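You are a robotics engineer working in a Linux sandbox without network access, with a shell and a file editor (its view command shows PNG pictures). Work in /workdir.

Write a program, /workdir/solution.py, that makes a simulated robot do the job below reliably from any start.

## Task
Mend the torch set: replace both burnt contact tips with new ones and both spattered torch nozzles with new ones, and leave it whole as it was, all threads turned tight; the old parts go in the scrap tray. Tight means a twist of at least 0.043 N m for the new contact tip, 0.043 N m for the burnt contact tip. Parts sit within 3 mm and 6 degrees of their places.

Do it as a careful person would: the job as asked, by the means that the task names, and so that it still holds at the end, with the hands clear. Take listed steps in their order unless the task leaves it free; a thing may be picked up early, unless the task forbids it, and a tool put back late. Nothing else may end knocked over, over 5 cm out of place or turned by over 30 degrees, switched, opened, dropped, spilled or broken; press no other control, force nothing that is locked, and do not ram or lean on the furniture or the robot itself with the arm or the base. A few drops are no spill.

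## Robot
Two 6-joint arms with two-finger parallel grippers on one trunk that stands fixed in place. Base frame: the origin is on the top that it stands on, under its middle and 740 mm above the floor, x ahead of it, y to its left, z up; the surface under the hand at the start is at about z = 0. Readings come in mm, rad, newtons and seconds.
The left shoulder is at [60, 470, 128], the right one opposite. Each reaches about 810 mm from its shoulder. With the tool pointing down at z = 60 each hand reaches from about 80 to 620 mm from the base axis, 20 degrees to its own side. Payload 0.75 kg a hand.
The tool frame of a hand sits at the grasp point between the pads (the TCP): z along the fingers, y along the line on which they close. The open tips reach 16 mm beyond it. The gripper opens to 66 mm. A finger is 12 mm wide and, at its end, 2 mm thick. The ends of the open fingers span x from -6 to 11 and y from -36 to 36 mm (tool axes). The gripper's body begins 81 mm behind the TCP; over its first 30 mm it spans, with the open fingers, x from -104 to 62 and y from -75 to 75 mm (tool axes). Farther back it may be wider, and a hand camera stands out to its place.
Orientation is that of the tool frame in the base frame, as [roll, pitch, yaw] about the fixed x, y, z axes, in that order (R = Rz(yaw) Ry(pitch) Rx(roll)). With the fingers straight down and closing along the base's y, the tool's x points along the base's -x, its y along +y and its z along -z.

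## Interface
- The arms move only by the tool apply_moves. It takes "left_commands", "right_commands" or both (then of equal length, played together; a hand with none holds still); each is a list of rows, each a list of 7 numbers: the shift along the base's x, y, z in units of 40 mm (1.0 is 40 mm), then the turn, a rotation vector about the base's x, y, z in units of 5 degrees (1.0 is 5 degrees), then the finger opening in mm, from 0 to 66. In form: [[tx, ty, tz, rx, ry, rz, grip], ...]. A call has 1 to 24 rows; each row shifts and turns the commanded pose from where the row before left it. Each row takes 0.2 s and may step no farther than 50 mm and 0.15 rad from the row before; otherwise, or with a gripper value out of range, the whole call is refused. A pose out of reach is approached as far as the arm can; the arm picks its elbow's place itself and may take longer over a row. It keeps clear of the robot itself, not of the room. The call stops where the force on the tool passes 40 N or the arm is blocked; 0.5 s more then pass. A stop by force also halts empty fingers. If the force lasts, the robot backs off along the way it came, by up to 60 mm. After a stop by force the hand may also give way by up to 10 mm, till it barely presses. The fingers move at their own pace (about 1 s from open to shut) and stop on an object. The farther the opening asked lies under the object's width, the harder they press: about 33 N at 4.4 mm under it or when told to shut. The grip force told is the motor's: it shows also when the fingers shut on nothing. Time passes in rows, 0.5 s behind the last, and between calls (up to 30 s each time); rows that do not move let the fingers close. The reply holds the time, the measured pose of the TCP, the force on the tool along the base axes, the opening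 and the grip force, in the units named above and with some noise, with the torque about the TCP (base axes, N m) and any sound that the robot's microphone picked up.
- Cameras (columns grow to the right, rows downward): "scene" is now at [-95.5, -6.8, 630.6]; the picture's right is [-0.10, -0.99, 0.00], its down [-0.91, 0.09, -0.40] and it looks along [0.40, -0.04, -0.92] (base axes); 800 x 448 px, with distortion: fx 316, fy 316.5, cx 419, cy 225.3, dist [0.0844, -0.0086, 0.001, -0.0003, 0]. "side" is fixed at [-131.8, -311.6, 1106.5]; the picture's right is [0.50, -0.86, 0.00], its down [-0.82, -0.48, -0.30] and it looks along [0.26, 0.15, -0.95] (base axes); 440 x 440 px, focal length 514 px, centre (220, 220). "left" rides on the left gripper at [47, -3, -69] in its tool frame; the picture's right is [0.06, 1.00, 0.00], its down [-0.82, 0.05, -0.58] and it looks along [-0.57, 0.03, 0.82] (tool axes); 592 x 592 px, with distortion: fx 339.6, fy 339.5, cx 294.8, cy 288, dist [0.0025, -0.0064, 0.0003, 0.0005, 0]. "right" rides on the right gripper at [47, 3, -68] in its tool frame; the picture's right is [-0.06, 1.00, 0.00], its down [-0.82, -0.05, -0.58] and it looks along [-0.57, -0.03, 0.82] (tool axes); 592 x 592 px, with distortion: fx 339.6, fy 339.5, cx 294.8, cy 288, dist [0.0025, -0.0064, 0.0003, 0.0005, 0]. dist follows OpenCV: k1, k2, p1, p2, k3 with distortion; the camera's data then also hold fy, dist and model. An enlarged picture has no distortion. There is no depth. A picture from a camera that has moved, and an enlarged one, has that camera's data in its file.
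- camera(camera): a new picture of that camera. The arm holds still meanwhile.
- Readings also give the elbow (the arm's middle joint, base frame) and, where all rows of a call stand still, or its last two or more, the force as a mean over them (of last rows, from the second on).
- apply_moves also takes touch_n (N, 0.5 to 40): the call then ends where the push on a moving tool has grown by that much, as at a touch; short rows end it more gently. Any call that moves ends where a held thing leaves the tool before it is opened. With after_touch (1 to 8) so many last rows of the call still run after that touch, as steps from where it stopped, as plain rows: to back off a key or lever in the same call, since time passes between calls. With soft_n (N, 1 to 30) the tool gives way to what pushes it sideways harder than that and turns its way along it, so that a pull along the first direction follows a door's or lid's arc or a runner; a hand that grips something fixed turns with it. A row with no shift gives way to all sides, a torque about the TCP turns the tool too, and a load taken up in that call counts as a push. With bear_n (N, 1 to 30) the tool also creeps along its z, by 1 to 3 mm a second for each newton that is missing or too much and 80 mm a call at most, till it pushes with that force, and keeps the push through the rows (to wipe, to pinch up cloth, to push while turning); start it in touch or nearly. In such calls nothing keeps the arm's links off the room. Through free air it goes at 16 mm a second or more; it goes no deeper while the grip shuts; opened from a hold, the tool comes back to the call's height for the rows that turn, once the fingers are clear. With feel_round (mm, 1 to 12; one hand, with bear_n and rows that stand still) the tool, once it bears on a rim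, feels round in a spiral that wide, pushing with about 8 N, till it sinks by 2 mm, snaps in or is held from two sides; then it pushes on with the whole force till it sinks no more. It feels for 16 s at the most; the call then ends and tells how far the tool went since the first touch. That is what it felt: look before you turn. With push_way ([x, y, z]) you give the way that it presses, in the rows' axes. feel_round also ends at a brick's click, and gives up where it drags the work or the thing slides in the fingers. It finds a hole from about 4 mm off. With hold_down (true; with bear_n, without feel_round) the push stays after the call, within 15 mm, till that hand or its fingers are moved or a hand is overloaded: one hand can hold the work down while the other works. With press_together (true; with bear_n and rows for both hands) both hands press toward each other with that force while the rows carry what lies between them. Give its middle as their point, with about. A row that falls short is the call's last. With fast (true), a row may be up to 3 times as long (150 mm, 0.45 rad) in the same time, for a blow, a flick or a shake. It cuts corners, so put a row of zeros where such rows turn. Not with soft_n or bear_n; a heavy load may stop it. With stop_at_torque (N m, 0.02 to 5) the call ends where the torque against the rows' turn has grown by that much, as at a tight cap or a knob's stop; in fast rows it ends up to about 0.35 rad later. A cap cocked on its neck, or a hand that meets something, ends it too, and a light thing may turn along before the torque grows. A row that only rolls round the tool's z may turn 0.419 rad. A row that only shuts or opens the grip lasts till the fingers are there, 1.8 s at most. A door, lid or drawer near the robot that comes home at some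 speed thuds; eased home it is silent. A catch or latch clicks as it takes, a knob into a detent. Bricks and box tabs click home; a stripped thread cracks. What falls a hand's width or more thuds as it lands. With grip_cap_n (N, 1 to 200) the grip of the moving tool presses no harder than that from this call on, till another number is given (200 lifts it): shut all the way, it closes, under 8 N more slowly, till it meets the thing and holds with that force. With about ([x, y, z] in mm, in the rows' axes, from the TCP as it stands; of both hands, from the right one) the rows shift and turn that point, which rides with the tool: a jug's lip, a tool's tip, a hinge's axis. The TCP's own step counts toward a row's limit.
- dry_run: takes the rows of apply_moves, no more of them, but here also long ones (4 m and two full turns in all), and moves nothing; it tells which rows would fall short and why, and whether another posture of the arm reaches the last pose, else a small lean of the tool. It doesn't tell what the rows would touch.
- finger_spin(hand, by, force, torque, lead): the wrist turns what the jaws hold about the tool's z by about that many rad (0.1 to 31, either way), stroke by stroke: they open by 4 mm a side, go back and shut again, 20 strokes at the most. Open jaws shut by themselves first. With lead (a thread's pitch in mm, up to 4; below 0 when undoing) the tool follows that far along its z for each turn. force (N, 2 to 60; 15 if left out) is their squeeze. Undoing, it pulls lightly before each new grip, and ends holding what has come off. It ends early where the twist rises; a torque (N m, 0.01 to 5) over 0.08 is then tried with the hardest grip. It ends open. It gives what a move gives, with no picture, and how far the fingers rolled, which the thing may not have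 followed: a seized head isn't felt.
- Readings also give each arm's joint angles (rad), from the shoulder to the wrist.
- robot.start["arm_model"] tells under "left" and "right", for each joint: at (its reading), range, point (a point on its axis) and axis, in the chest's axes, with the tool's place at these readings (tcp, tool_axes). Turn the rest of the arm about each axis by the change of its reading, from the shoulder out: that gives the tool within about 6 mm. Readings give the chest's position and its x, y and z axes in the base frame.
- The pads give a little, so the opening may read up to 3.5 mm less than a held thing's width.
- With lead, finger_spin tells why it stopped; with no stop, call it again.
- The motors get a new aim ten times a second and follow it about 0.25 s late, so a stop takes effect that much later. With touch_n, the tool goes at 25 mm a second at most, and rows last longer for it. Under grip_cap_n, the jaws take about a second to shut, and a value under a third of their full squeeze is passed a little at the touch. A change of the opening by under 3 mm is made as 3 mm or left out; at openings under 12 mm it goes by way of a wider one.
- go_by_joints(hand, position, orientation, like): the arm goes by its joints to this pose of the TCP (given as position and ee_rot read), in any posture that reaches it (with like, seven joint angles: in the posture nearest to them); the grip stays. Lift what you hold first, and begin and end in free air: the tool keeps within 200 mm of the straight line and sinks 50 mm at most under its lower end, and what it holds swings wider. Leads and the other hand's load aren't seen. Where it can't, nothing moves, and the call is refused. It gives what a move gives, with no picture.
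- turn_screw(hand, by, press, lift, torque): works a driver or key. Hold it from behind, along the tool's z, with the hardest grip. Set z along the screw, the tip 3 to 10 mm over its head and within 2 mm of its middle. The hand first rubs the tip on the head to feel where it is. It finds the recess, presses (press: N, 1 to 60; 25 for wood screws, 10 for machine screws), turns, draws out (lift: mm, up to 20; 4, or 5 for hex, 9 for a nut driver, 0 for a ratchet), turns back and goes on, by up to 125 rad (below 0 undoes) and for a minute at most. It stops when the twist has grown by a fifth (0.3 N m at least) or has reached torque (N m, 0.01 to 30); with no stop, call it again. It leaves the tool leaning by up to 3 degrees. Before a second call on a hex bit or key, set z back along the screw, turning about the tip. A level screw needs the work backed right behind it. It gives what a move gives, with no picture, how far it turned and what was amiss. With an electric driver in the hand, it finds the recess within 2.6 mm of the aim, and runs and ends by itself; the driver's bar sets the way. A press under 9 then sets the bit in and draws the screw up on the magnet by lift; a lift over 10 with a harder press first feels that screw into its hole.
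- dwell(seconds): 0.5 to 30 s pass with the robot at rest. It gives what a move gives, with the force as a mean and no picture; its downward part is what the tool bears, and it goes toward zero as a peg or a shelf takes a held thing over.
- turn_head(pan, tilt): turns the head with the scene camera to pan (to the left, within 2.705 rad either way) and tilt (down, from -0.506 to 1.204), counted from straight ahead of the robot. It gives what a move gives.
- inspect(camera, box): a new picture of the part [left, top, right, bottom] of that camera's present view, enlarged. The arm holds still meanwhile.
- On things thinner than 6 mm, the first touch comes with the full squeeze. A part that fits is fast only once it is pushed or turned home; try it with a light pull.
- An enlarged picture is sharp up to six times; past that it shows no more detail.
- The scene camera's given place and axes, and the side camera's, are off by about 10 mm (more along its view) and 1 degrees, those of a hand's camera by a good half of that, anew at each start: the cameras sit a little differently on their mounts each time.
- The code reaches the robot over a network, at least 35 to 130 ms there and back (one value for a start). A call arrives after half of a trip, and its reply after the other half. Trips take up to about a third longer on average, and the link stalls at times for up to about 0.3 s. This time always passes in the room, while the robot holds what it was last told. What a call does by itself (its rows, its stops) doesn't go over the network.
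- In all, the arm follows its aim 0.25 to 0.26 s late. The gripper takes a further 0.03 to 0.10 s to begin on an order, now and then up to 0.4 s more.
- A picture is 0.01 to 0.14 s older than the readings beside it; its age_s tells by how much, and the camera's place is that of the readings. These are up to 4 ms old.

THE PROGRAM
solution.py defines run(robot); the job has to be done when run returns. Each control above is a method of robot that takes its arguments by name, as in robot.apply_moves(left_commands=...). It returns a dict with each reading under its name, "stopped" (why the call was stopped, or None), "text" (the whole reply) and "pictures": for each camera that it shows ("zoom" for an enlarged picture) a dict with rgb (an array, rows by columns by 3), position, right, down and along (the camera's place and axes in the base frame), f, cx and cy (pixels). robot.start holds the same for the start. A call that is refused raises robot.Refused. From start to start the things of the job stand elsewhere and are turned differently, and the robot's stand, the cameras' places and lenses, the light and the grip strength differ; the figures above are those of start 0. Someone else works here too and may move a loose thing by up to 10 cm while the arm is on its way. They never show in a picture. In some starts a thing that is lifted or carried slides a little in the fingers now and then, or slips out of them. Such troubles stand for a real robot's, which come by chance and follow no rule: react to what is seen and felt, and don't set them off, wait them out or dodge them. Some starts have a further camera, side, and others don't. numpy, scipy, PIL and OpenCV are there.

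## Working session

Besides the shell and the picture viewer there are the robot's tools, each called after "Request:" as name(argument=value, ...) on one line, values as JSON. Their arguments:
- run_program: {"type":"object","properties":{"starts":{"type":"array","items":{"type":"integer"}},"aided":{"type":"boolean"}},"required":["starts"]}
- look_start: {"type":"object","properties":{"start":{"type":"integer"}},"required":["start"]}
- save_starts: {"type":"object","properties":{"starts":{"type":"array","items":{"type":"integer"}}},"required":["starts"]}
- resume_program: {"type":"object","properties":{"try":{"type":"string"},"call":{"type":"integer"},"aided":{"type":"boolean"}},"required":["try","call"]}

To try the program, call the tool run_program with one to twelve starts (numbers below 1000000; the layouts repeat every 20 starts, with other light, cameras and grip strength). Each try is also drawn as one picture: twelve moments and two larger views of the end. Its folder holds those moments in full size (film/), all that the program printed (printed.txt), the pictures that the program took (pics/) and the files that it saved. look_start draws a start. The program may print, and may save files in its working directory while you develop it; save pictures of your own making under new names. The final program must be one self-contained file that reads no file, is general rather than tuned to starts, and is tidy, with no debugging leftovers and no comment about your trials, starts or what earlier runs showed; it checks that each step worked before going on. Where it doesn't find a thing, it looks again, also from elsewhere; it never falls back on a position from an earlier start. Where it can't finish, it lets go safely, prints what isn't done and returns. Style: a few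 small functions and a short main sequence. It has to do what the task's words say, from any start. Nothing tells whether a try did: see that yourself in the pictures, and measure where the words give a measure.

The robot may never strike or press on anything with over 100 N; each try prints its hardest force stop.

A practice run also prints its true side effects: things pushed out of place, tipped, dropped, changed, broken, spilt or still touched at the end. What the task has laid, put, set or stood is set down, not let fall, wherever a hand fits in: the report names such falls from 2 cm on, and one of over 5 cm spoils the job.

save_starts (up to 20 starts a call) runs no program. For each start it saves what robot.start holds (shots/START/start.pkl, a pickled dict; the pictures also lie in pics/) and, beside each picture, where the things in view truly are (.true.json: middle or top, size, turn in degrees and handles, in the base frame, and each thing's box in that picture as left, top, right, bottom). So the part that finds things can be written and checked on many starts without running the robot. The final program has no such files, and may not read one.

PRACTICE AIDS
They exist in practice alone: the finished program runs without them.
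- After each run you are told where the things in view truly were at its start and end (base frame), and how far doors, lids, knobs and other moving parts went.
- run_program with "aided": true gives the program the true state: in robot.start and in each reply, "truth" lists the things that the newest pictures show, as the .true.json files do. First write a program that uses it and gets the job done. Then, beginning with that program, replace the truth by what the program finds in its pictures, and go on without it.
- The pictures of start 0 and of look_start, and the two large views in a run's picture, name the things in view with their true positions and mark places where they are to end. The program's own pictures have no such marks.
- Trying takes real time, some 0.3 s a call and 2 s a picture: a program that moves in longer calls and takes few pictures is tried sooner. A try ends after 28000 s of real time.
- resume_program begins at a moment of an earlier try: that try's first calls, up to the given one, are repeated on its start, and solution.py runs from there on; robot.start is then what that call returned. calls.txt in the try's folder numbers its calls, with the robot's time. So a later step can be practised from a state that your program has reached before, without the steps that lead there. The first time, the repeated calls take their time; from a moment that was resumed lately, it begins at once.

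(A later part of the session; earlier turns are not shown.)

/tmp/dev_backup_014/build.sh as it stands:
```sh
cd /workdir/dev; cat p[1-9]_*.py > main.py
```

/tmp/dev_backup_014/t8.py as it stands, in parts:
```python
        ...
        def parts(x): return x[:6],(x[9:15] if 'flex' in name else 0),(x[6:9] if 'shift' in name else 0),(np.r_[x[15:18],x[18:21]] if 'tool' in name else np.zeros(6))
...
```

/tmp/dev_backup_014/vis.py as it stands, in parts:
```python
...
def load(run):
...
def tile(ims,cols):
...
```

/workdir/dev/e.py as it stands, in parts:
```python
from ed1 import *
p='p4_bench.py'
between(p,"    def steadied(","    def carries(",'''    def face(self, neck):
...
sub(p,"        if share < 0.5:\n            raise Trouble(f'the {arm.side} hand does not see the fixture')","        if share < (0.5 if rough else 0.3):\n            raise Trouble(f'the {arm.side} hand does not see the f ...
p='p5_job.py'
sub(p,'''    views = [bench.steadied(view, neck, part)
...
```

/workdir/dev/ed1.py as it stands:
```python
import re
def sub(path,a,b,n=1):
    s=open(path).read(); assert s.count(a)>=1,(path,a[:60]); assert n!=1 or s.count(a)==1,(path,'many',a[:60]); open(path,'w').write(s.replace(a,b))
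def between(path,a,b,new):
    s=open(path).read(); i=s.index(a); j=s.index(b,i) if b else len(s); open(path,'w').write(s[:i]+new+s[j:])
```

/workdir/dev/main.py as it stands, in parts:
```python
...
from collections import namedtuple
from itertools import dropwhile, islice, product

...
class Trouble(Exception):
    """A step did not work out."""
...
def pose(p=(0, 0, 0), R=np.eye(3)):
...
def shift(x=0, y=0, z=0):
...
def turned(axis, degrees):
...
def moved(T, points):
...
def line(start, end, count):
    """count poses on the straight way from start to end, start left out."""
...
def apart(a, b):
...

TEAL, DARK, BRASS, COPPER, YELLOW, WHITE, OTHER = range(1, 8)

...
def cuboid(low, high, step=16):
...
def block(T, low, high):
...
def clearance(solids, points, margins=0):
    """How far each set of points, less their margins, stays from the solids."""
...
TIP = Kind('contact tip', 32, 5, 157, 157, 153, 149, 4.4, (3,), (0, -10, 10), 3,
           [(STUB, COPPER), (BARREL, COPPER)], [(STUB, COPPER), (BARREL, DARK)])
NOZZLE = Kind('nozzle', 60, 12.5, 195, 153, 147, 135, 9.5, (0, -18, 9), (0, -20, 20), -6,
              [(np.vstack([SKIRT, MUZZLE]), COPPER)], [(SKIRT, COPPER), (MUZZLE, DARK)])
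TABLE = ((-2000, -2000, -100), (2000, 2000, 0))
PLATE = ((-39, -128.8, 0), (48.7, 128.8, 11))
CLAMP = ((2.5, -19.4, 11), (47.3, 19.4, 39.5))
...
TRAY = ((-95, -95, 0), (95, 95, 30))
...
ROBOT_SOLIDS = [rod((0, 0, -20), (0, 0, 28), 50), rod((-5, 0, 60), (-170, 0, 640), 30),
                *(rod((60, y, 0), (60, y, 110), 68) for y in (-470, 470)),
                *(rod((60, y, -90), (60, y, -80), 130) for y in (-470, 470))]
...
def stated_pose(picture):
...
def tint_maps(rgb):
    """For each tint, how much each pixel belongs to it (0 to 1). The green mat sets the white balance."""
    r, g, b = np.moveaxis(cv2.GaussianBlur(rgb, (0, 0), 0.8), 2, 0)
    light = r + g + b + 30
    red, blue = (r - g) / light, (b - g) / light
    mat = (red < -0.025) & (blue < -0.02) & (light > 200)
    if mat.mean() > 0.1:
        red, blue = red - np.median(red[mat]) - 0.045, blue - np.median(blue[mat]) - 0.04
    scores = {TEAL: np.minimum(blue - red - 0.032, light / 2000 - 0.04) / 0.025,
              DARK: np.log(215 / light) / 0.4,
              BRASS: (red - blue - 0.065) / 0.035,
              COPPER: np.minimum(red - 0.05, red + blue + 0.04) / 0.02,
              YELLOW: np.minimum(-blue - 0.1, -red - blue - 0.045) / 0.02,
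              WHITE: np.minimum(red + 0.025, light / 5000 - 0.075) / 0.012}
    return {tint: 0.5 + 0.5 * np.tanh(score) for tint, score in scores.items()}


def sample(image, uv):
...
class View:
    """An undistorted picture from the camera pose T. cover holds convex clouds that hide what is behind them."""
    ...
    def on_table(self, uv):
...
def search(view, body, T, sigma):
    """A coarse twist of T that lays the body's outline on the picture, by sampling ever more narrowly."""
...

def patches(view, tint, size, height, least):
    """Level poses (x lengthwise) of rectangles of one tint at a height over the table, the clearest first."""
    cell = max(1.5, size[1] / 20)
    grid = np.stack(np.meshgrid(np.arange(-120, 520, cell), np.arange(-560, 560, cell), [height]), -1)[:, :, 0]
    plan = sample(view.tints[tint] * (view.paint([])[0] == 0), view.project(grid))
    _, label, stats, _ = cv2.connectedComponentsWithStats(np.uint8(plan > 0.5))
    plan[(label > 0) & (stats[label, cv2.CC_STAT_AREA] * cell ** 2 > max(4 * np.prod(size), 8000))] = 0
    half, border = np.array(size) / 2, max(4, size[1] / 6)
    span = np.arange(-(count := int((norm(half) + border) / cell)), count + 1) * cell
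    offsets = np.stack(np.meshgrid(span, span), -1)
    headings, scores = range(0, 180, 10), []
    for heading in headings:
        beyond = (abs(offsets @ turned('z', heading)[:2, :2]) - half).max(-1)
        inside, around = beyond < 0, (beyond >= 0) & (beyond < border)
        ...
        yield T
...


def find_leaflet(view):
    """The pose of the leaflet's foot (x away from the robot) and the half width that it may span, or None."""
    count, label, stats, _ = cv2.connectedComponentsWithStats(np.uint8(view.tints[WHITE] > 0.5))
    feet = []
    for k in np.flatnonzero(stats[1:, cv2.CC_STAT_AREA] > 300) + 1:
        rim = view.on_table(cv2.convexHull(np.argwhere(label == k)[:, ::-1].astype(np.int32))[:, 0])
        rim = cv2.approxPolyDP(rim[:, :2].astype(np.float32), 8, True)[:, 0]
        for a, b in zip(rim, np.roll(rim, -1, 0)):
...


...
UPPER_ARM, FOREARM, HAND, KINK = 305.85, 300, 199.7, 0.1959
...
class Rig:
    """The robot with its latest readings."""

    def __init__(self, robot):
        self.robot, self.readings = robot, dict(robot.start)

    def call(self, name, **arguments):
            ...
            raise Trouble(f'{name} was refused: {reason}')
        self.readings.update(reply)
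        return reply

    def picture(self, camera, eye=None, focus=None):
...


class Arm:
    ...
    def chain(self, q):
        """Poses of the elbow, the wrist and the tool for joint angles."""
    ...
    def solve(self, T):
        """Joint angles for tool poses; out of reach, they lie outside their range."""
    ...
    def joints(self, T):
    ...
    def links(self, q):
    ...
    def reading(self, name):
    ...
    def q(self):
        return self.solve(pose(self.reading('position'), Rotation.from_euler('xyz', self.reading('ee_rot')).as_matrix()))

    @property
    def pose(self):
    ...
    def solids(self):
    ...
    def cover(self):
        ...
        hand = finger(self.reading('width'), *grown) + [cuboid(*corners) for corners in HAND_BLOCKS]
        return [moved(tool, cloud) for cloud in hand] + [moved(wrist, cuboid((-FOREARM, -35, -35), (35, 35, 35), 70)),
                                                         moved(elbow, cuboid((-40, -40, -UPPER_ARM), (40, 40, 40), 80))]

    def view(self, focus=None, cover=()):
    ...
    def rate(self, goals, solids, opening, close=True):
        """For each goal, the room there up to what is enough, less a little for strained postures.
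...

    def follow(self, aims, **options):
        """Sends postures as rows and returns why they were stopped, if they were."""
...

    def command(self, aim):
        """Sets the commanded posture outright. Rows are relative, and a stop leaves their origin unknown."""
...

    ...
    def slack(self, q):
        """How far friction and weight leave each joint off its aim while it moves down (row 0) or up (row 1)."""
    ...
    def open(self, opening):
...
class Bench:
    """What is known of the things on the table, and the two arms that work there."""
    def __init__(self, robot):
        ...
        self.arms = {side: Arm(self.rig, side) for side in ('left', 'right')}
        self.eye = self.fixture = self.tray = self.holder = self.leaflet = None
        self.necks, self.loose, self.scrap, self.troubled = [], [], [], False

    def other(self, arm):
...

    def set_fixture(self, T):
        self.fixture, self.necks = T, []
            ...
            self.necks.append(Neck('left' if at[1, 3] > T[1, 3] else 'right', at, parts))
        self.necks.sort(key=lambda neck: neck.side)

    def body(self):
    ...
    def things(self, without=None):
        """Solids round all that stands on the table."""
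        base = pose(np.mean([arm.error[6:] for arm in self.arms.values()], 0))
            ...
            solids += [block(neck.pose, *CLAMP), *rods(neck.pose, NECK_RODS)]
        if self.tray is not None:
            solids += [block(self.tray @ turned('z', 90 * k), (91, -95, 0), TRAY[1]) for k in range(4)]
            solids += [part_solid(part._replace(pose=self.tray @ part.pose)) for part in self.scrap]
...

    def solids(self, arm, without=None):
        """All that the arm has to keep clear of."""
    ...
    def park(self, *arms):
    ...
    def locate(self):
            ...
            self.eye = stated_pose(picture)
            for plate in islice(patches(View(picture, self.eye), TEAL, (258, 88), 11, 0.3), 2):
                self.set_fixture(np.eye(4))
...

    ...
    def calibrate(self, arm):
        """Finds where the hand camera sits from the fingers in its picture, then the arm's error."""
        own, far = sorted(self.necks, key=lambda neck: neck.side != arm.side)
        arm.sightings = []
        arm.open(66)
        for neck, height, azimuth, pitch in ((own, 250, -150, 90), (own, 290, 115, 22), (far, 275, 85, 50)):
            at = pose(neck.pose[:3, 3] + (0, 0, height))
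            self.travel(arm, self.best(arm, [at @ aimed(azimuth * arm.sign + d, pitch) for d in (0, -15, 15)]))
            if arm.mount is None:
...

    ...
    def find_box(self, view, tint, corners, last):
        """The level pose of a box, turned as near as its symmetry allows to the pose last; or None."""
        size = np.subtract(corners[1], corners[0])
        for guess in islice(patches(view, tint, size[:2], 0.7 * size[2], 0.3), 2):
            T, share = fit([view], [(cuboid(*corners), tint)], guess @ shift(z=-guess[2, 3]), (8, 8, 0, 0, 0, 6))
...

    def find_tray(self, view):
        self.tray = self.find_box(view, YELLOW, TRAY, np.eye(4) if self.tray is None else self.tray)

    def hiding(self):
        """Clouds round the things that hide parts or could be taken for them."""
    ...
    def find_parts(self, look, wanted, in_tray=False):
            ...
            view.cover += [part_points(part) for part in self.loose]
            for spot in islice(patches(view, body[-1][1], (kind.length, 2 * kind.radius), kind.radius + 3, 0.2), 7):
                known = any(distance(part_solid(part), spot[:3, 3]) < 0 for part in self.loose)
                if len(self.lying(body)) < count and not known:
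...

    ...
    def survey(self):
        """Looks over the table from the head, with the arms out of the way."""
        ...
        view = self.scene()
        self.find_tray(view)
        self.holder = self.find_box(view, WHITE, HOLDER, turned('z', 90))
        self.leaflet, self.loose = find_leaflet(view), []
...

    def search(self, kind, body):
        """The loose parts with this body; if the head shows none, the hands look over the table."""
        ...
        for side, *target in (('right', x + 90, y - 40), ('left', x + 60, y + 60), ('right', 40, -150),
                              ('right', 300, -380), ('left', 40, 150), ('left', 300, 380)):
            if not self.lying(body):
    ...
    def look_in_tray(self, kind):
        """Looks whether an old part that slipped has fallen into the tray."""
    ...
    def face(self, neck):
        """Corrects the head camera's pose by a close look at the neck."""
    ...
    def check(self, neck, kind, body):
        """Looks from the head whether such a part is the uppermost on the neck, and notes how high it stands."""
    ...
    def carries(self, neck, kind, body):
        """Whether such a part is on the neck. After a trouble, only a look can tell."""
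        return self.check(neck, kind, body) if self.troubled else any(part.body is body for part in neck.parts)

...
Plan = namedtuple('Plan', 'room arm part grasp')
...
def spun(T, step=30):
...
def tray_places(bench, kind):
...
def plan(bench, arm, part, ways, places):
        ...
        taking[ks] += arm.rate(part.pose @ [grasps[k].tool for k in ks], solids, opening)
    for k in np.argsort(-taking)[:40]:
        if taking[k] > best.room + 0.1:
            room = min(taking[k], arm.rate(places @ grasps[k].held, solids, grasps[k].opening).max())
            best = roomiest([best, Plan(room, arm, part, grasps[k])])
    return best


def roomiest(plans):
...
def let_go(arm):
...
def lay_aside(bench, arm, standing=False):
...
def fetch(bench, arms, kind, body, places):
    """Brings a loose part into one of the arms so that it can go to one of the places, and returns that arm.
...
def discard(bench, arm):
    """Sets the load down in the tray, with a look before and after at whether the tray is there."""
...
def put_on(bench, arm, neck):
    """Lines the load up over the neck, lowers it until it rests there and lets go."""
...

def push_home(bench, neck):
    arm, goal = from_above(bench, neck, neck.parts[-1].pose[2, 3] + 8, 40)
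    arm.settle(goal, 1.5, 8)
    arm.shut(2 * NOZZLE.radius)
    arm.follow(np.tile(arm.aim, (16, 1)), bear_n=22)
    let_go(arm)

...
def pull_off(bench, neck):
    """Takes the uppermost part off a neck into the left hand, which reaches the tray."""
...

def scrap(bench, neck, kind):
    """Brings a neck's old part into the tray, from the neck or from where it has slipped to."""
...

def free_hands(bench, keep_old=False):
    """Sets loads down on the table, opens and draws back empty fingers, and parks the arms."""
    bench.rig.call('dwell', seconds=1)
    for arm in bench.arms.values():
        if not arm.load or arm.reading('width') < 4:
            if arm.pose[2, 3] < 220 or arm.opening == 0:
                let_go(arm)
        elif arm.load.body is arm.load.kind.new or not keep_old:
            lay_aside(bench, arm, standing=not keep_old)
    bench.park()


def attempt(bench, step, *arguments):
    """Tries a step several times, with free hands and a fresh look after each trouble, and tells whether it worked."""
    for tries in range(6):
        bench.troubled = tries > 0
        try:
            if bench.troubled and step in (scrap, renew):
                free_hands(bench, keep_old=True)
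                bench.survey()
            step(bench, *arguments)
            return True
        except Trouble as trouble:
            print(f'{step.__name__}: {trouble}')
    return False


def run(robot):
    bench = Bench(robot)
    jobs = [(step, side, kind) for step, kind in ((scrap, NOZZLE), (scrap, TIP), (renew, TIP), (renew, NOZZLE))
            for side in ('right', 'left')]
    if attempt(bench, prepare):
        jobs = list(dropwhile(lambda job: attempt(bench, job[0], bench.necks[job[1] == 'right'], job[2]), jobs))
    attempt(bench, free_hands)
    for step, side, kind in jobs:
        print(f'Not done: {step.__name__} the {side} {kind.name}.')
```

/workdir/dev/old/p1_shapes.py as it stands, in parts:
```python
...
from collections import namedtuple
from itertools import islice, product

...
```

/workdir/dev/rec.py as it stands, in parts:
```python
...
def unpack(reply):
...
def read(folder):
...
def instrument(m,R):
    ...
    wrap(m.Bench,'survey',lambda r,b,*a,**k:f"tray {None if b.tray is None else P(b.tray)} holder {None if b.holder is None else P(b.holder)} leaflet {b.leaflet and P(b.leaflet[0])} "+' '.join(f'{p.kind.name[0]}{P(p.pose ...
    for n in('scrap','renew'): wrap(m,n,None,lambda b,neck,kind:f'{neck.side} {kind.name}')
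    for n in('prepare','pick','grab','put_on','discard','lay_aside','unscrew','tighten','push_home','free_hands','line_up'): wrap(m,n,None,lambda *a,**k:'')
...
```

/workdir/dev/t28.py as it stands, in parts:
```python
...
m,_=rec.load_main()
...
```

View /workdir/dev/m.png

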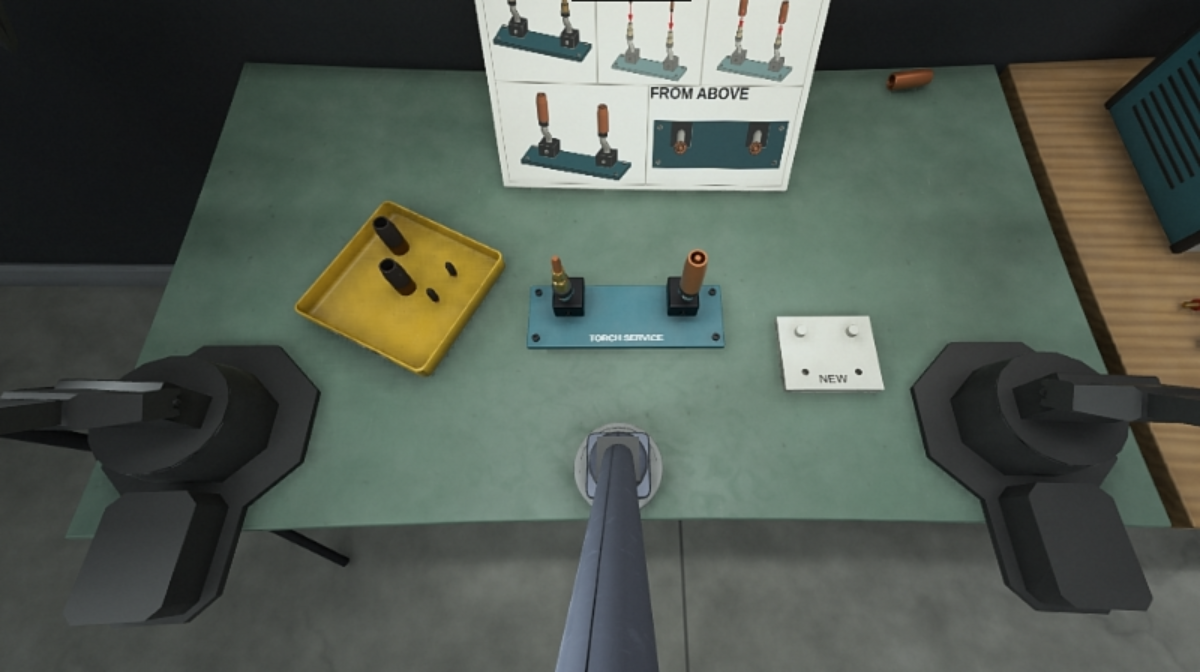

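```bash
cd /workdir/dev; ls ../shots | head -50 | tr '\n' ' '; cat > t45.py <<'E'
import rec,cv2,numpy as np,glob,pickle
import main as m
for f in sorted(glob.glob('/workdir/runs/01[78]_start*')):
    with open(f+'/rec.pkl','rb') as h:
        while True:
            nm,k,r=pickle.load(h)
            if nm=='camera' and k['camera']=='scene': break
    p=rec.unpack(r)['pictures']['scene']; v=m.View(p,m.stated_pose(p))
    r_,g,b=np.moveaxis(cv2.GaussianBlur(v.rgb,(0,0),1.5),2,0); light=r_+g+b+30; red,blue=(r_-g)/light,(b-g)/light
    mat=(red<-0.012)&(blue<0.008)&(red+blue<-0.035)&(light>150)
    mat=cv2.morphologyEx(np.uint8(mat),cv2.MORPH_OPEN,np.ones((5,5)))
    P=v.on_table(np.argwhere(mat)[:,::-1].astype(float))
    far=P[P[:,0]>450]
    print(f[-7:],np.percentile(P[:,0],[.1,99.9]).round(),np.percentile(P[:,1],[.2,99.8]).round(), [np.percentile(far[(far[:,1]*s>300)&(far[:,1]*s<500),0],99.5).round() for s in(1,-1)])
E
python t45.py
```

```text
0 1 10 11 12 13 14 15 16 17 18 19 2 3 4 5 6 7 8 9 start43 [-64. 643.] [-635.  564.] [np.float64(626.0), np.float64(646.0)]
start44 [-97. 615.] [-989.  552.] [np.float64(615.0), np.float64(517.0)]
start45 [-118.  594.] [-656.  542.] [np.float64(596.0), np.float64(581.0)]
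start48 [-58. 623.] [-623.  531.] [np.float64(626.0), np.float64(614.0)]
start49 [-60. 655.] [-645.  560.] [np.float64(655.0), np.float64(622.0)]
start50 [-45. 681.] [-550.  655.] [np.float64(685.0), np.float64(659.0)]
start54 [-91. 609.] [-798.  535.] [np.float64(597.0), np.float64(609.0)]
start55 [-51. 659.] [-985.  603.] [np.float64(659.0), np.float64(641.0)]
start56 [-100.  590.] [-635.  535.] [np.float64(590.0), np.float64(585.0)]
start57 [-109.  587.] [-810.  542.] [np.float64(579.0), np.float64(587.0)]
start58 [-45. 656.] [-752.  595.] [np.float64(656.0), np.float64(652.0)]
start59 [-111.  599.] [-921.  541.] [np.float64(596.0), np.float64(599.0)]
start60 [-249.  607.] [-766.  825.] [np.float64(607.0), np.float64(588.0)]
start61 [-65. 647.] [-639.  578.] [np.float64(649.0), np.float64(647.0)]
start62 [-56. 646.] [-656.  538.] [np.float64(646.0), np.float64(645.0)]
start63 [-58. 642.] [-607.  569.] [np.float64(619.0), np.float64(642.0)]
start66 [-111.  599.] [-842.  543.] [np.float64(599.0), np.float64(598.0)]
start67 [-65. 697.] [-812.  573.] [np.float64(709.0), np.float64(627.0)]
start71 [-64. 657.] [-614.  604.] [np.float64(660.0), np.float64(649.0)]
start72 [-47. 695.] [-802.  630.] [np.float64(696.0), np.float64(683.0)]
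start73 [-87. 634.] [-586.  609.] [np.float64(610.0), np.float64(611.0)]
start75 [-62. 641.] [-613.  601.] [np.float64(640.0), np.float64(641.0)]
start78 [-59. 664.] [-610.  594.] [np.float64(645.0), np.float64(667.0)]
start79 [-108.  610.] [-689.  534.] [np.float64(603.0), np.float64(610.0)]
```

```bash
cd /workdir/dev; cat > t46.py <<'E'
import rec,sys,re,glob,numpy as np
for f in sorted(glob.glob(f'/workdir/runs/{sys.argv[1]}_start*')):
  R=rec.read(f)
  for n,(nm,k,r) in enumerate(R):
    if 'bear_n' in k:
        s='left' if 'left_commands' in k else 'right'
        pr=R[n-1][2]
        tr=None
        for nn in range(n,min(n+14,len(R))):
            t=R[nn][2].get('truth')
            if t and R[nn][0]=='inspect':
                tr=[(np.round(x.get('middle',x.get('top')),1).tolist()) for x in t if 'new' in x['name'] and 'nozzle' in x['name'] and x.get('middle',x.get('top'))[2]>100]; break
        print(f[-2:],s[0],'d',np.round(np.subtract(r[s+'_position'],pr[s+'_position']),1),'F0',pr[s+'_contact_force'],'F',r[s+'_contact_force'],'T',r[s+'_ft_torque'],[t[2] for t in tr or []],[l[:90] for l in r['text'].split('\n') if not re.match(r'(left|right)_|time|chest|head',l)][:2])
E
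python t46.py 018
```

```text
Traceback (most recent call last):
  File "/workdir/dev/t46.py", line 12, in <module>
    tr=[(np.round(x.get('middle',x.get('top')),1).tolist()) for x in t if 'new' in x['name'] and 'nozzle' in x['name'] and x.get('middle',x.get('top'))[2]>100]; break
                                                                                                                           ~~~~~~~~~~~~~~~~~~~~~~~~~~~~^^^
TypeError: 'NoneType' object is not subscriptable
```

```bash
cd /workdir/dev; python - <<'E'
import rec
R=rec.read('/workdir/runs/018_start61')
print(R[0][2]['truth'][:4] if isinstance(R[0][2]['truth'],list) else R[0][2]['truth'])
E
```

```text
[{'name': 'new contact tip', 'centre': [133.0, -221.0, 5.0], 'size': [10.0, 10.0, 32.0], 'yaw': 129.0, 'tilt': 90, 'foot_top_z': [0.0, 10.0]}, {'name': 'new torch nozzle', 'centre': [103.0, -16.0, 13.0], 'size': [25.0, 25.0, 60.0], 'yaw': -114.0, 'tilt': 90, 'foot_top_z': [-4.0, 29.0]}, {'name': 'new contact tip', 'centre': [21.0, -317.0, 5.0], 'size': [10.0, 10.0, 32.0], 'yaw': -45.0, 'tilt': 90, 'foot_top_z': [0.0, 10.0]}, {'name': 'new torch nozzle', 'centre': [274.0, -13.0, 12.0], 'size': [25.0, 25.0, 60.0], 'yaw': -23.0, 'tilt': 90, 'foot_top_z': [-3.0, 27.0]}]
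```

```bash
cd /workdir/dev; sed -i "s/x.get('middle',x.get('top'))/x['centre']/g" t46.py; python t46.py 018 | cut -c1-230
```

```text
60 r d [  0.5   0.5 -12.6] F0 [0.2, -0.1, 0.0] F [-1.2, -9.5, 21.4] T [-0.41, -0.03, 0.02] [135.0] ["right joints allow a turn about the tool's z of: [2.094, -4.014]", 'heard: snap']
60 l d [  0.3   0.  -13.8] F0 [0.2, -0.1, 0.9] F [-1.1, 12.3, 22.4] T [0.5, -0.06, -0.02] [135.0, 135.0] ["left joints allow a turn about the tool's z of: [4.014, -1.92]", 'heard: snap']
61 r d [  0.6   0.5 -13.8] F0 [1.1, 2.5, 0.2] F [-2.0, -6.2, 22.5] T [-0.37, 0.01, 0.1] [135.0] ["right joints allow a turn about the tool's z of: [2.094, -3.84]", 'heard: snap']
61 l d [  0.8   0.6 -11.3] F0 [-0.9, 1.7, -0.1] F [-2.7, 10.4, 17.8] T [0.4, 0.01, -0.02] [135.0, 137.0] ["left joints allow a turn about the tool's z of: [4.014, -2.094]"]
62 r d [  0.6   0.9 -14. ] F0 [-0.1, 3.3, -0.7] F [-1.7, -6.5, 23.4] T [-0.39, 0.0, 0.08] [135.0] ["right joints allow a turn about the tool's z of: [2.094, -3.84]", 'heard: snap']
62 l d [  0.   0. -15.] F0 [1.5, -4.0, 0.5] F [0.9, 3.3, 23.8] T [0.34, -0.06, 0.06] [135.0, 135.0] ["left joints allow a turn about the tool's z of: [3.84, -2.094]", 'heard: snap']
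66 r d [  0.4   1.1 -14.3] F0 [0.1, 1.1, 0.4] F [-1.1, -9.2, 22.7] T [-0.37, 0.0, 0.05] [135.0] ["right joints allow a turn about the tool's z of: [1.92, -4.014]", 'heard: snap']
66 l d [  0.1   0.3 -12.9] F0 [0.8, -2.6, 1.4] F [-3.1, 7.9, 22.7] T [0.46, 0.02, 0.05] [135.0, 135.0] ["left joints allow a turn about the tool's z of: [4.014, -1.92]", 'heard: snap']
67 r d [  0.3   0.4 -13.9] F0 [-1.5, 1.3, 0.8] F [-4.1, -7.2, 22.9] T [-0.43, 0.01, -0.08] [135.0] ["right joints allow a turn about the tool's z of: [2.094, -3.84]", 'heard: snap']
67 l d [  0.7   0.6 -14.7] F0 [1.2, -2.2, 1.7] F [-2.5, 7.6, 22.7] T [0.4, 0.06, 0.09] [135.0, 135.0] ["left joints allow a turn about the tool's z of: [3.84, -2.094]", 'heard: snap']
71 r d [ -0.1   0.3 -14.2] F0 [1.1, 3.6, 3.5] F [0.5, -1.0, 23.1] T [-0.31, -0.04, 0.08] [135.0] ["right joints allow a turn about the tool's z of: [2.094, -3.84]", 'heard: snap']
72 r d [  1.6   0.1 -14.9] F0 [-0.6, -1.0, -0.3] F [-3.5, -9.3, 22.0] T [-0.46, 0.06, 0.03] [135.0] ["right joints allow a turn about the tool's z of: [2.094, -3.84]", 'heard: snap']
72 l d [  0.3  -0.5 -14.3] F0 [-1.2, 1.0, 0.9] F [-1.5, 6.1, 22.8] T [0.42, -0.02, 0.1] [135.0, 135.0] ["left joints allow a turn about the tool's z of: [4.014, -2.094]", 'heard: snap']
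73 r d [  0.6  -0.8 -14.6] F0 [1.2, 1.6, 2.6] F [-3.4, -5.4, 23.3] T [-0.37, 0.05, -0.02] [135.0] ["right joints allow a turn about the tool's z of: [2.094, -3.84]", 'heard: snap']
75 r d [  0.8   0.2 -13.9] F0 [0.3, 2.2, -0.1] F [0.4, -6.4, 23.1] T [-0.38, 0.02, -0.1] [135.0] ["right joints allow a turn about the tool's z of: [2.094, -3.84]", 'heard: snap']
75 l d [  0.9   0.8 -14.4] F0 [-0.4, -3.2, 0.7] F [-2.5, 8.2, 22.9] T [0.46, 0.02, -0.03] [135.0, 135.0] ["left joints allow a turn about the tool's z of: [3.84, -2.094]", 'heard: snap']
78 r d [  0.5  -0.5 -14.3] F0 [0.1, -0.8, -0.6] F [-1.7, -4.3, 22.7] T [-0.34, 0.0, 0.03] [135.0] ["right joints allow a turn about the tool's z of: [2.094, -3.84]", 'heard: snap']
78 l d [  0.4   0.8 -13.8] F0 [0.3, -1.3, 0.1] F [-0.8, 8.7, 23.0] T [0.39, 0.0, 0.04] [135.0, 135.0] ["left joints allow a turn about the tool's z of: [3.84, -2.094]", 'heard: snap']
79 r d [  0.3   0.4 -13.5] F0 [1.2, 2.9, 3.4] F [-2.0, -6.6, 22.0] T [-0.39, 0.05, 0.06] [135.0] ["right joints allow a turn about the tool's z of: [2.094, -3.84]", 'heard: snap']
79 l d [ -0.7  -0.5 -13.6] F0 [-0.2, 1.6, -0.2] F [-1.5, 10.4, 21.6] T [0.43, -0.01, -0.06] [135.0, 135.0] ["left joints allow a turn about the tool's z of: [4.014, -1.92]", 'heard: snap']
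```

```bash
cd /workdir/dev; python - <<'E'
from ed1 import sub, between
sub('p1_shapes.py','from itertools import dropwhile, islice, product','from itertools import islice, product')
sub('p1_shapes.py','TEAL, DARK, BRASS, COPPER, YELLOW, WHITE, OTHER = range(1, 8)','TEAL, DARK, BRASS, COPPER, YELLOW, WHITE, GREEN, OTHER = range(1, 9)')
sub('p2_see.py',"mat = (red < -0.025) & (blue < -0.02) & (light > 200)","mat = (red < -0.012) & (blue < 0.008) & (red + blue < -0.035) & (light > 200)")
sub('p2_see.py',"""              WHITE: np.minimum(red + 0.025, light / 5000 - 0.075) / 0.012}""","""              WHITE: np.minimum(red + 0.025, light / 5000 - 0.075) / 0.012,
              GREEN: np.minimum(-0.015 - np.maximum(red, blue), light / 5000 - 0.03) / 0.01}""")
between('p2_see.py','def patches(','    plan = sample(','''def regions(view, tint):
    """The connected regions of a tint as arrays of pixels (column, row), the largest first."""
    _, label, stats, _ = cv2.connectedComponentsWithStats(np.uint8(view.tints[tint] > 0.5))
    areas = stats[:, cv2.CC_STAT_AREA]
    return [np.argwhere(label == k)[:, ::-1].astype(np.int32) for k in np.argsort(-areas) if k and areas[k] > 300]


def find_top(view):
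    """The lowest and the highest x and y of the green table top."""
    for pixels in regions(view, GREEN):
        return np.percentile(view.on_table(pixels)[:, :2], (0.1, 99.9), axis=0).clip(-900, 900)
    raise Trouble('the table is not in sight')


def patches(view, top, tint, size, height, least):
    """Level poses (x lengthwise) of rectangles of one tint at a height over the table top, the clearest first."""
    cell = max(1.5, size[1] / 20)
    grid = np.stack(np.meshgrid(*(np.arange(*ends, cell) for ends in top.T), [height]), -1)[:, :, 0]
''')
between('p2_see.py','    count, label, stats, _ = cv2.connectedComponentsWithStats(np.uint8(view.tints[WHITE]','        rim = cv2.approxPolyDP','''    feet = []
    for pixels in regions(view, WHITE):
        rim = view.on_table(cv2.convexHull(pixels)[:, 0])
''')
# arms
sub('p3_arms.py','''    """The robot with its latest readings."""

    def __init__(self, robot):
        self.robot, self.readings = robot, dict(robot.start)
''','''    """The robot with its latest readings and all that it has heard."""

    def __init__(self, robot):
        self.robot, self.readings, self.sounds = robot, dict(robot.start), []
''')
sub('p3_arms.py','''        self.readings.update(reply)
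''','''        self.readings.update(reply)
        self.sounds += [line for line in reply['text'].splitlines() if line.startswith('heard')]
''')
sub('p3_arms.py','''        return self.solve(pose(self.reading('position'), Rotation.from_euler('xyz', self.reading('ee_rot')).as_matrix()))
''','''        R = Rotation.from_euler('xyz', self.reading('ee_rot')).as_matrix()
        return self.solve(pose(self.reading('position'), R))
''')
between('p3_arms.py','    def follow(self','    def command(self','''    def rows(self, aims):
        """The argument that leads the arm through the postures aims."""
        T = self.chain(np.vstack([self.aim, aims]))[2]
        turns = Rotation.from_matrix(T[1:, :3, :3] @ inv(T[:-1, :3, :3])).as_rotvec(degrees=True)
        rows = np.c_[np.diff(T[:, :3, 3], axis=0) / 40, turns / 5, np.full(len(turns), self.opening)]
        return {f'{self.side}_commands': rows.tolist()}

    def allowed(self, goal):
        """Whether the robot, which keeps clear of itself, lets the tool come down to goal."""
        if clearance(ROBOT_SOLIDS, goal[None, :3, 3]) > 100:
            return True
        over, down = (self.joints(shift(z=z) @ goal) for z in (60, 0))
        aims = np.vstack([np.linspace(self.aim, over, 9)[1:], down])
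        return 'last pose' not in self.rig.call('dry_run', **self.rows(aims))['text']

    def follow(self, aims, **options):
        """Sends postures as rows and returns why they were stopped, if they were."""
        for part in np.split(aims, range(24, len(aims), 24)):
            reply = self.rig.call('apply_moves', **self.rows(part), **options)
            self.aim, stopped = part[-1], reply['stopped']
            if 'out of reach' in reply['text'] and apart(self.links(self.aim)[2], self.pose) > 30:
                stopped = 'fell short'
            if stopped or 'bear_n' in options:
                self.command(self.q + self.slack(self.q).mean(0))
                return stopped

''')
sub('p3_arms.py','''        return [moved(tool, cloud) for cloud in hand] + [moved(wrist, cuboid((-FOREARM, -35, -35), (35, 35, 35), 70)),
                                                         moved(elbow, cuboid((-40, -40, -UPPER_ARM), (40, 40, 40), 80))]
''','''        return [*(moved(tool, cloud) for cloud in hand), moved(wrist, cuboid((-FOREARM, -35, -35), (35, 35, 35), 70)),
                moved(elbow, cuboid((-40, -40, -UPPER_ARM), (40, 40, 40), 80))]
''')
# bench
sub('p4_bench.py','''        self.eye = self.fixture = self.tray = self.holder = self.leaflet = None
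        self.necks, self.loose, self.scrap, self.troubled = [], [], [], False
''','''        self.eye = self.top = self.fixture = self.tray = self.holder = self.leaflet = None
        self.necks, self.loose, self.scrap, self.retries = [], [], [], 0
''')
sub('p4_bench.py','''    def set_fixture(self, T):''','''    def neck(self, side):
        return next(neck for neck in self.necks if neck.side == side)

    def set_fixture(self, T):''')
sub('p4_bench.py','''        self.necks.sort(key=lambda neck: neck.side)
''','')
sub('p4_bench.py','''        """Solids round all that stands on the table."""''','''        """Solids round all that stands on the table, and the wall behind it."""''')
sub('p4_bench.py','''        if self.tray is not None:
            solids += [block(self.tray @ turned''','''        if self.top is not None:
            solids.append(block(shift(x=max(self.top[1, 0], 560)), *WALL))
        if self.tray is not None:
            solids += [block(self.tray @ turned''')
sub('p1_shapes.py','''PLATE = ((''','''WALL = ((10, -2000, 0), (100, 2000, 2000))
PLATE = ((''')
sub('p4_bench.py','''            for plate in islice(patches(View(picture, self.eye), TEAL, (258, 88), 11, 0.3), 2):''','''            whole = View(picture, self.eye)
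            for plate in islice(patches(whole, find_top(whole), TEAL, (258, 88), 11, 0.3), 2):''')
sub('p4_bench.py','''        own, far = sorted(self.necks, key=lambda neck: neck.side != arm.side)
''','''        own, far = self.neck(arm.side), self.neck(self.other(arm).side)
''')
sub('p4_bench.py','''            at = pose(neck.pose[:3, 3] + (0, 0, height))
''','''            at = pose(neck.pose[:3, 3] + (0, 0, height)) @ turned('z', 4 * (-1) ** self.retries * self.retries)
''')
sub('p4_bench.py','patches(view, tint, size[:2], 0.7 * size[2], 0.3)','patches(view, self.top, tint, size[:2], 0.7 * size[2], 0.3)')
sub('p4_bench.py','''            for spot in islice(patches(view, body[-1][1], (kind.length, 2 * kind.radius), kind.radius + 3, 0.2), 7):
''','''            spots = patches(view, self.top, body[-1][1], (kind.length, 2 * kind.radius), kind.radius + 3, 0.2)
            for spot in islice(spots, 7):
''')
sub('p4_bench.py','''    def find_tray(self, view):
        self.tray = self.find_box(view, YELLOW, TRAY, np.eye(4) if self.tray is None else self.tray)

''','')
sub('p4_bench.py','''        self.find_tray(view)
''','''        self.top = find_top(view)
        self.tray = self.find_box(view, YELLOW, TRAY, np.eye(4) if self.tray is None else self.tray)
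''')
sub('p4_bench.py',"('right', 300, -380), ('left', 40, 150), ('left', 300, 380)","('right', 380, -380), ('left', 40, 150), ('left', 380, 380)")
sub('p4_bench.py','if self.troubled else','if self.retries else')
# job
sub('p5_job.py','''    for k in np.argsort(-taking)[:40]:
        if taking[k] > best.room + 0.1:
            room = min(taking[k], arm.rate(places @ grasps[k].held, solids, grasps[k].opening).max())
            best = roomiest([best, Plan(room, arm, part, grasps[k])])
    return best
''','''    promising = (k for k in np.argsort(-taking)[:200]
                 if taking[k] > max(best.room + 0.1, -10) and arm.allowed(part.pose @ grasps[k].tool))
    for k in islice(promising, 40):
        room = min(taking[k], arm.rate(places @ grasps[k].held, solids, grasps[k].opening).max())
        best = roomiest([best, Plan(room, arm, part, grasps[k])])
    return best
''')
sub('p5_job.py','''def push_home(bench, neck):
''','''def push_home(bench, neck):
    """Pushes the nozzle down, harder each time, until it is heard to snap in."""
''')
sub('p5_job.py','''    arm.follow(np.tile(arm.aim, (16, 1)), bear_n=22)
''','''    bench.rig.sounds.clear()
    for force in (22, 26, 30):
        if not any('snap' in sound for sound in bench.rig.sounds):
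            arm.follow(np.tile(arm.aim, (24, 1)), bear_n=force)
''')
between('p5_job.py','def scrap(',None,'''def free_hands(bench, keep_old=False):
    """Sets loads down on the table, opens and draws back empty fingers, and parks the arms."""
    bench.rig.call('dwell', seconds=1)
    for arm in bench.arms.values():
        if not arm.load or arm.reading('width') < 4:
            if arm.pose[2, 3] < 220 or arm.opening == 0:
                let_go(arm)
        elif arm.load.body is arm.load.kind.new or not keep_old:
            lay_aside(bench, arm, standing=not keep_old)
    bench.park()


def recover(bench):
    """After a trouble, starts over with free hands and a fresh look."""
    if bench.retries:
        free_hands(bench, keep_old=True)
        bench.survey()


def scrap(bench, side, kind):
    """Brings a neck's old part into the tray, from the neck or from where it has slipped to."""
    neck, left = bench.neck(side), bench.arms['left']
    recover(bench)
    if not left.load:
        if bench.carries(neck, kind, kind.old):
            pull_off(bench, neck)
        elif bench.search(kind, kind.old):
            fetch(bench, [left], kind, kind.old, tray_places(bench, kind))
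        else:
            return bench.look_in_tray(kind)
    discard(bench, left)


def renew(bench, side, kind):
    """Fits a new part to a neck and makes it fast."""
    neck = bench.neck(side)
    recover(bench)
    if not bench.carries(neck, kind, kind.new):
        bench.survey()
        bench.face(neck)
        places = spun(neck.pose @ shift(z=kind.loose), 15)
        put_on(bench, fetch(bench, bench.arms.values(), kind, kind.new, places), neck)
    (tighten if kind is TIP else push_home)(bench, neck)
    if not bench.check(neck, kind, kind.new) or neck.parts[-1].pose[2, 3] > kind.home + 3:
        raise Trouble(f'the new {kind.name} is not home on its neck')


def attempt(bench, step, *arguments):
    """Tries a step several times and tells whether it worked."""
    for retries in range(6):
        bench.retries = retries
        try:
            step(bench, *arguments)
            return True
        except Trouble as trouble:
            print(f'{step.__name__}: {trouble}')
    return False


def run(robot):
    bench = Bench(robot)
    stages = (scrap, NOZZLE), (scrap, TIP), (renew, TIP), (renew, NOZZLE)
    jobs = [(step, side, kind) for step, kind in stages for side in ('right', 'left')]
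    if attempt(bench, prepare):
        while jobs and attempt(bench, *jobs[0]):
            jobs.pop(0)
    attempt(bench, free_hands)
    for step, side, kind in jobs:
        print(f'Not done: {step.__name__} the {side} {kind.name}.')
''')
sub('rec.py',"lambda b,neck,kind:f'{neck.side} {kind.name}')","lambda b,neck,kind:f'{getattr(neck,\"side\",neck)} {kind.name}')")
E
sh build.sh; awk 'length>120{print FILENAME": "FNR": "length}' p[1-5]*.py; python -m pyflakes main.py 2>&1 | head; cat t28.py
cat > t45.py <<'E'
import rec,cv2,numpy as np,glob,pickle,time
import main as m
for f in sorted(glob.glob('/workdir/runs/01[78]_start*')):
    with open(f+'/rec.pkl','rb') as h:
        while True:
            nm,k,r=pickle.load(h)
            if nm=='camera' and k['camera']=='scene': break
    p=rec.unpack(r)['pictures']['scene']; v=m.View(p,m.stated_pose(p)); top=m.find_top(v); t=time.time()
    print(f[-7:],top.T.ravel().round(),[T[:2,3].round() for T in m.islice(m.patches(v,top,m.TEAL,(258,88),11,.3),2)],len(list(m.islice(m.patches(v,top,m.COPPER,(32,10),8,.2),20))),round(time.time()-t,2), m.find_leaflet(v)[0][:2,3].round())
E
python t45.py
```

```text
python3.13: No module named pyflakes
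from harvest import *; import vis
m,_=rec.load_main()
from collections import defaultdict
res=defaultdict(list)
for d in looks('016*','check'):
    v,=views(m,d)
    what='+'.join(sorted(t['name'] for t in d['truth'] if 'centre' in t and np.hypot(*(np.array(t['centre'][:2])-d['neck'][:2,3]))<25 and t['centre'][2]>120 and ('tip' in t['name'] or 'nozzle' in t['name'])))
    for name,kind,body in(('oldN',m.NOZZLE,m.NOZZLE.old),('newN',m.NOZZLE,m.NOZZLE.new),('oldT',m.TIP,m.TIP.old),('newT',m.TIP,m.TIP.new)):
        if len(res[what,name])>12: continue
        T,s=m.fit([v],body[-1:],d['neck']@m.shift(z=kind.home+2),(.4,.4,6,1,1,0))
        res[what,name].append((s+m.coverage(v,body[-1:],T),T[2,3]))
for k in sorted(res):
    a=np.array(res[k]); print(k,len(a),'sum',a[:,0].min().round(2),a[:,0].max().round(2),'z',a[:,1].min().round(1),a[:,1].max().round(1))
start43 [ -64.  646. -637.  564.] [array([191., -25.]), array([411., -60.])] 20 0.6 [337.  65.]
start44 [ -95.  615. -657.  553.] [array([160., -54.]), array([ 358., -283.])] 20 0.57 [ 298. -154.]
start45 [-115.  590. -654.  542.] [array([136., -60.]), array([430., -73.])] 20 0.53 [338.  40.]
start48 [ -56.  623. -624.  532.] [array([190., -52.]), array([ 454., -219.])] 20 0.44 [363. -84.]
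start49 [ -56.  659. -647.  556.] [array([204., -36.]), array([ 397., -260.])] 20 0.55 [ 357. -114.]
start50 [ -43.  681. -551.  655.] [array([212.,  43.]), array([ 437., -160.])] 20 0.54 [365. -22.]
start54 [ -91.  609. -631.  402.] [array([155., -55.]), array([419., -95.])] 20 0.44 [332.  26.]
start55 [ -51.  654. -583.  603.] [array([200.,  -2.]), array([ 358., -134.])] 20 0.52 [280.  -7.]
start56 [ -97.  590. -634.  535.] [array([153., -49.]), array([ 400., -309.])] 20 0.43 [ 304. -176.]
start57 [-107.  587. -636.  543.] [array([143., -51.]), array([368., -64.])] 20 0.52 [320.  66.]
start58 [ -43.  656. -590.  596.] [array([208.,  -0.]), array([ 415., -198.])] 20 0.52 [369. -51.]
start59 [-109.  599. -669.  541.] [array([331., -93.]), array([146., -58.])] 20 0.54 [281.  33.]
start60 [-105.  593. -611.  575.] [array([146., -30.]), array([440., -69.])] 20 0.5 [348.  55.]
start61 [ -63.  647. -635.  578.] [array([196., -37.]), array([416., -37.])] 20 0.52 [333.  83.]
start62 [ -55.  646. -658.  539.] [array([200., -59.]), array([ 468., -121.])] 20 0.53 [377.  -5.]
start63 [ -56.  641. -605.  569.] [array([195., -11.]), array([411., -46.])] 20 0.52 [340.  78.]
start66 [-111.  599. -669.  544.] [array([144., -62.]), array([ 413., -246.])] 20 0.56 [ 320. -119.]
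start67 [ -63.  626. -594.  573.] [array([188., -13.]), array([377., -40.])] 20 0.42 [356.  90.]
start71 [ -64.  657. -616.  603.] [array([195.,  -4.]), array([ 380., -172.])] 20 0.54 [344. -32.]
start72 [ -46.  696. -617.  631.] [array([213.,   8.]), array([ 442., -164.])] 20 0.6 [356. -48.]
start73 [ -84.  610. -583.  606.] [array([171.,   6.]), array([ 457., -161.])] 20 0.52 [386. -21.]
start75 [ -62.  644. -613.  600.] [array([194.,  -6.]), array([ 361., -142.])] 20 0.54 [283. -14.]
start78 [ -56.  664. -608.  595.] [array([204.,  -5.]), array([ 420., -181.])] 20 0.56 [366. -56.]
start79 [-106.  610. -690.  535.] [array([ 338., -109.]), array([149., -70.])] 20 0.59 [291.  25.]
```

```bash
cd /workdir/dev; python - <<'E'
from ed1 import sub, between
sub('p2_see.py','''        return np.percentile(view.on_table(pixels)[:, :2], (0.1, 99.9), axis=0).clip(-900, 900)
''','''        ends = np.percentile(view.on_table(pixels)[:, :2], (0.1, 99.9), axis=0)
        return ends.clip([(-200, -750), (560, 540)], [(-60, -540), (750, 750)])
''')
sub('p4_bench.py','block(shift(x=max(self.top[1, 0], 560)), *WALL)','block(shift(x=self.top[1, 0]), *WALL)')
sub('p4_bench.py','(258, 88), 11, 0.3), 2)','(258, 88), 11, 0.3), 4)')
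E
sh build.sh; cat ../runs/018_start73/calls.txt | sed -n '585,640p' | cut -c1-80 | head -5; grep -n "STOP\|TROUBLE" ../runs/018_start73/log.txt ../runs/018_start71/log.txt | grep -v "torque grew" | head -8 | cut -c1-200
```

```text
585 945.4 s camera
586 949.5 s apply_moves
587 950.3 s go_by_joints
588 951.7 s apply_moves
589 951.8 s camera
../runs/018_start73/log.txt:596:571 t932     STOP stopped in row 8 (right hand): the held thing left the tool; the commanded pose is now the measured one
../runs/018_start73/log.txt:598:572 t933     TROUBLE glide the right arm stopped in row 8 (right hand): the held thing left the tool
../runs/018_start73/log.txt:640:627 t1016   TROUBLE renew no nozzle is to be found
../runs/018_start73/log.txt:679:677 t1091   TROUBLE renew no nozzle is to be found
../runs/018_start73/log.txt:718:727 t1166   TROUBLE renew no nozzle is to be found
../runs/018_start73/log.txt:757:777 t1241   TROUBLE renew no nozzle is to be found
../runs/018_start73/log.txt:796:827 t1316   TROUBLE renew no nozzle is to be found
../runs/018_start71/log.txt:500:473 t769     STOP stopped in row 5 (right hand): the held thing left the tool; the commanded pose is now the measured one
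```

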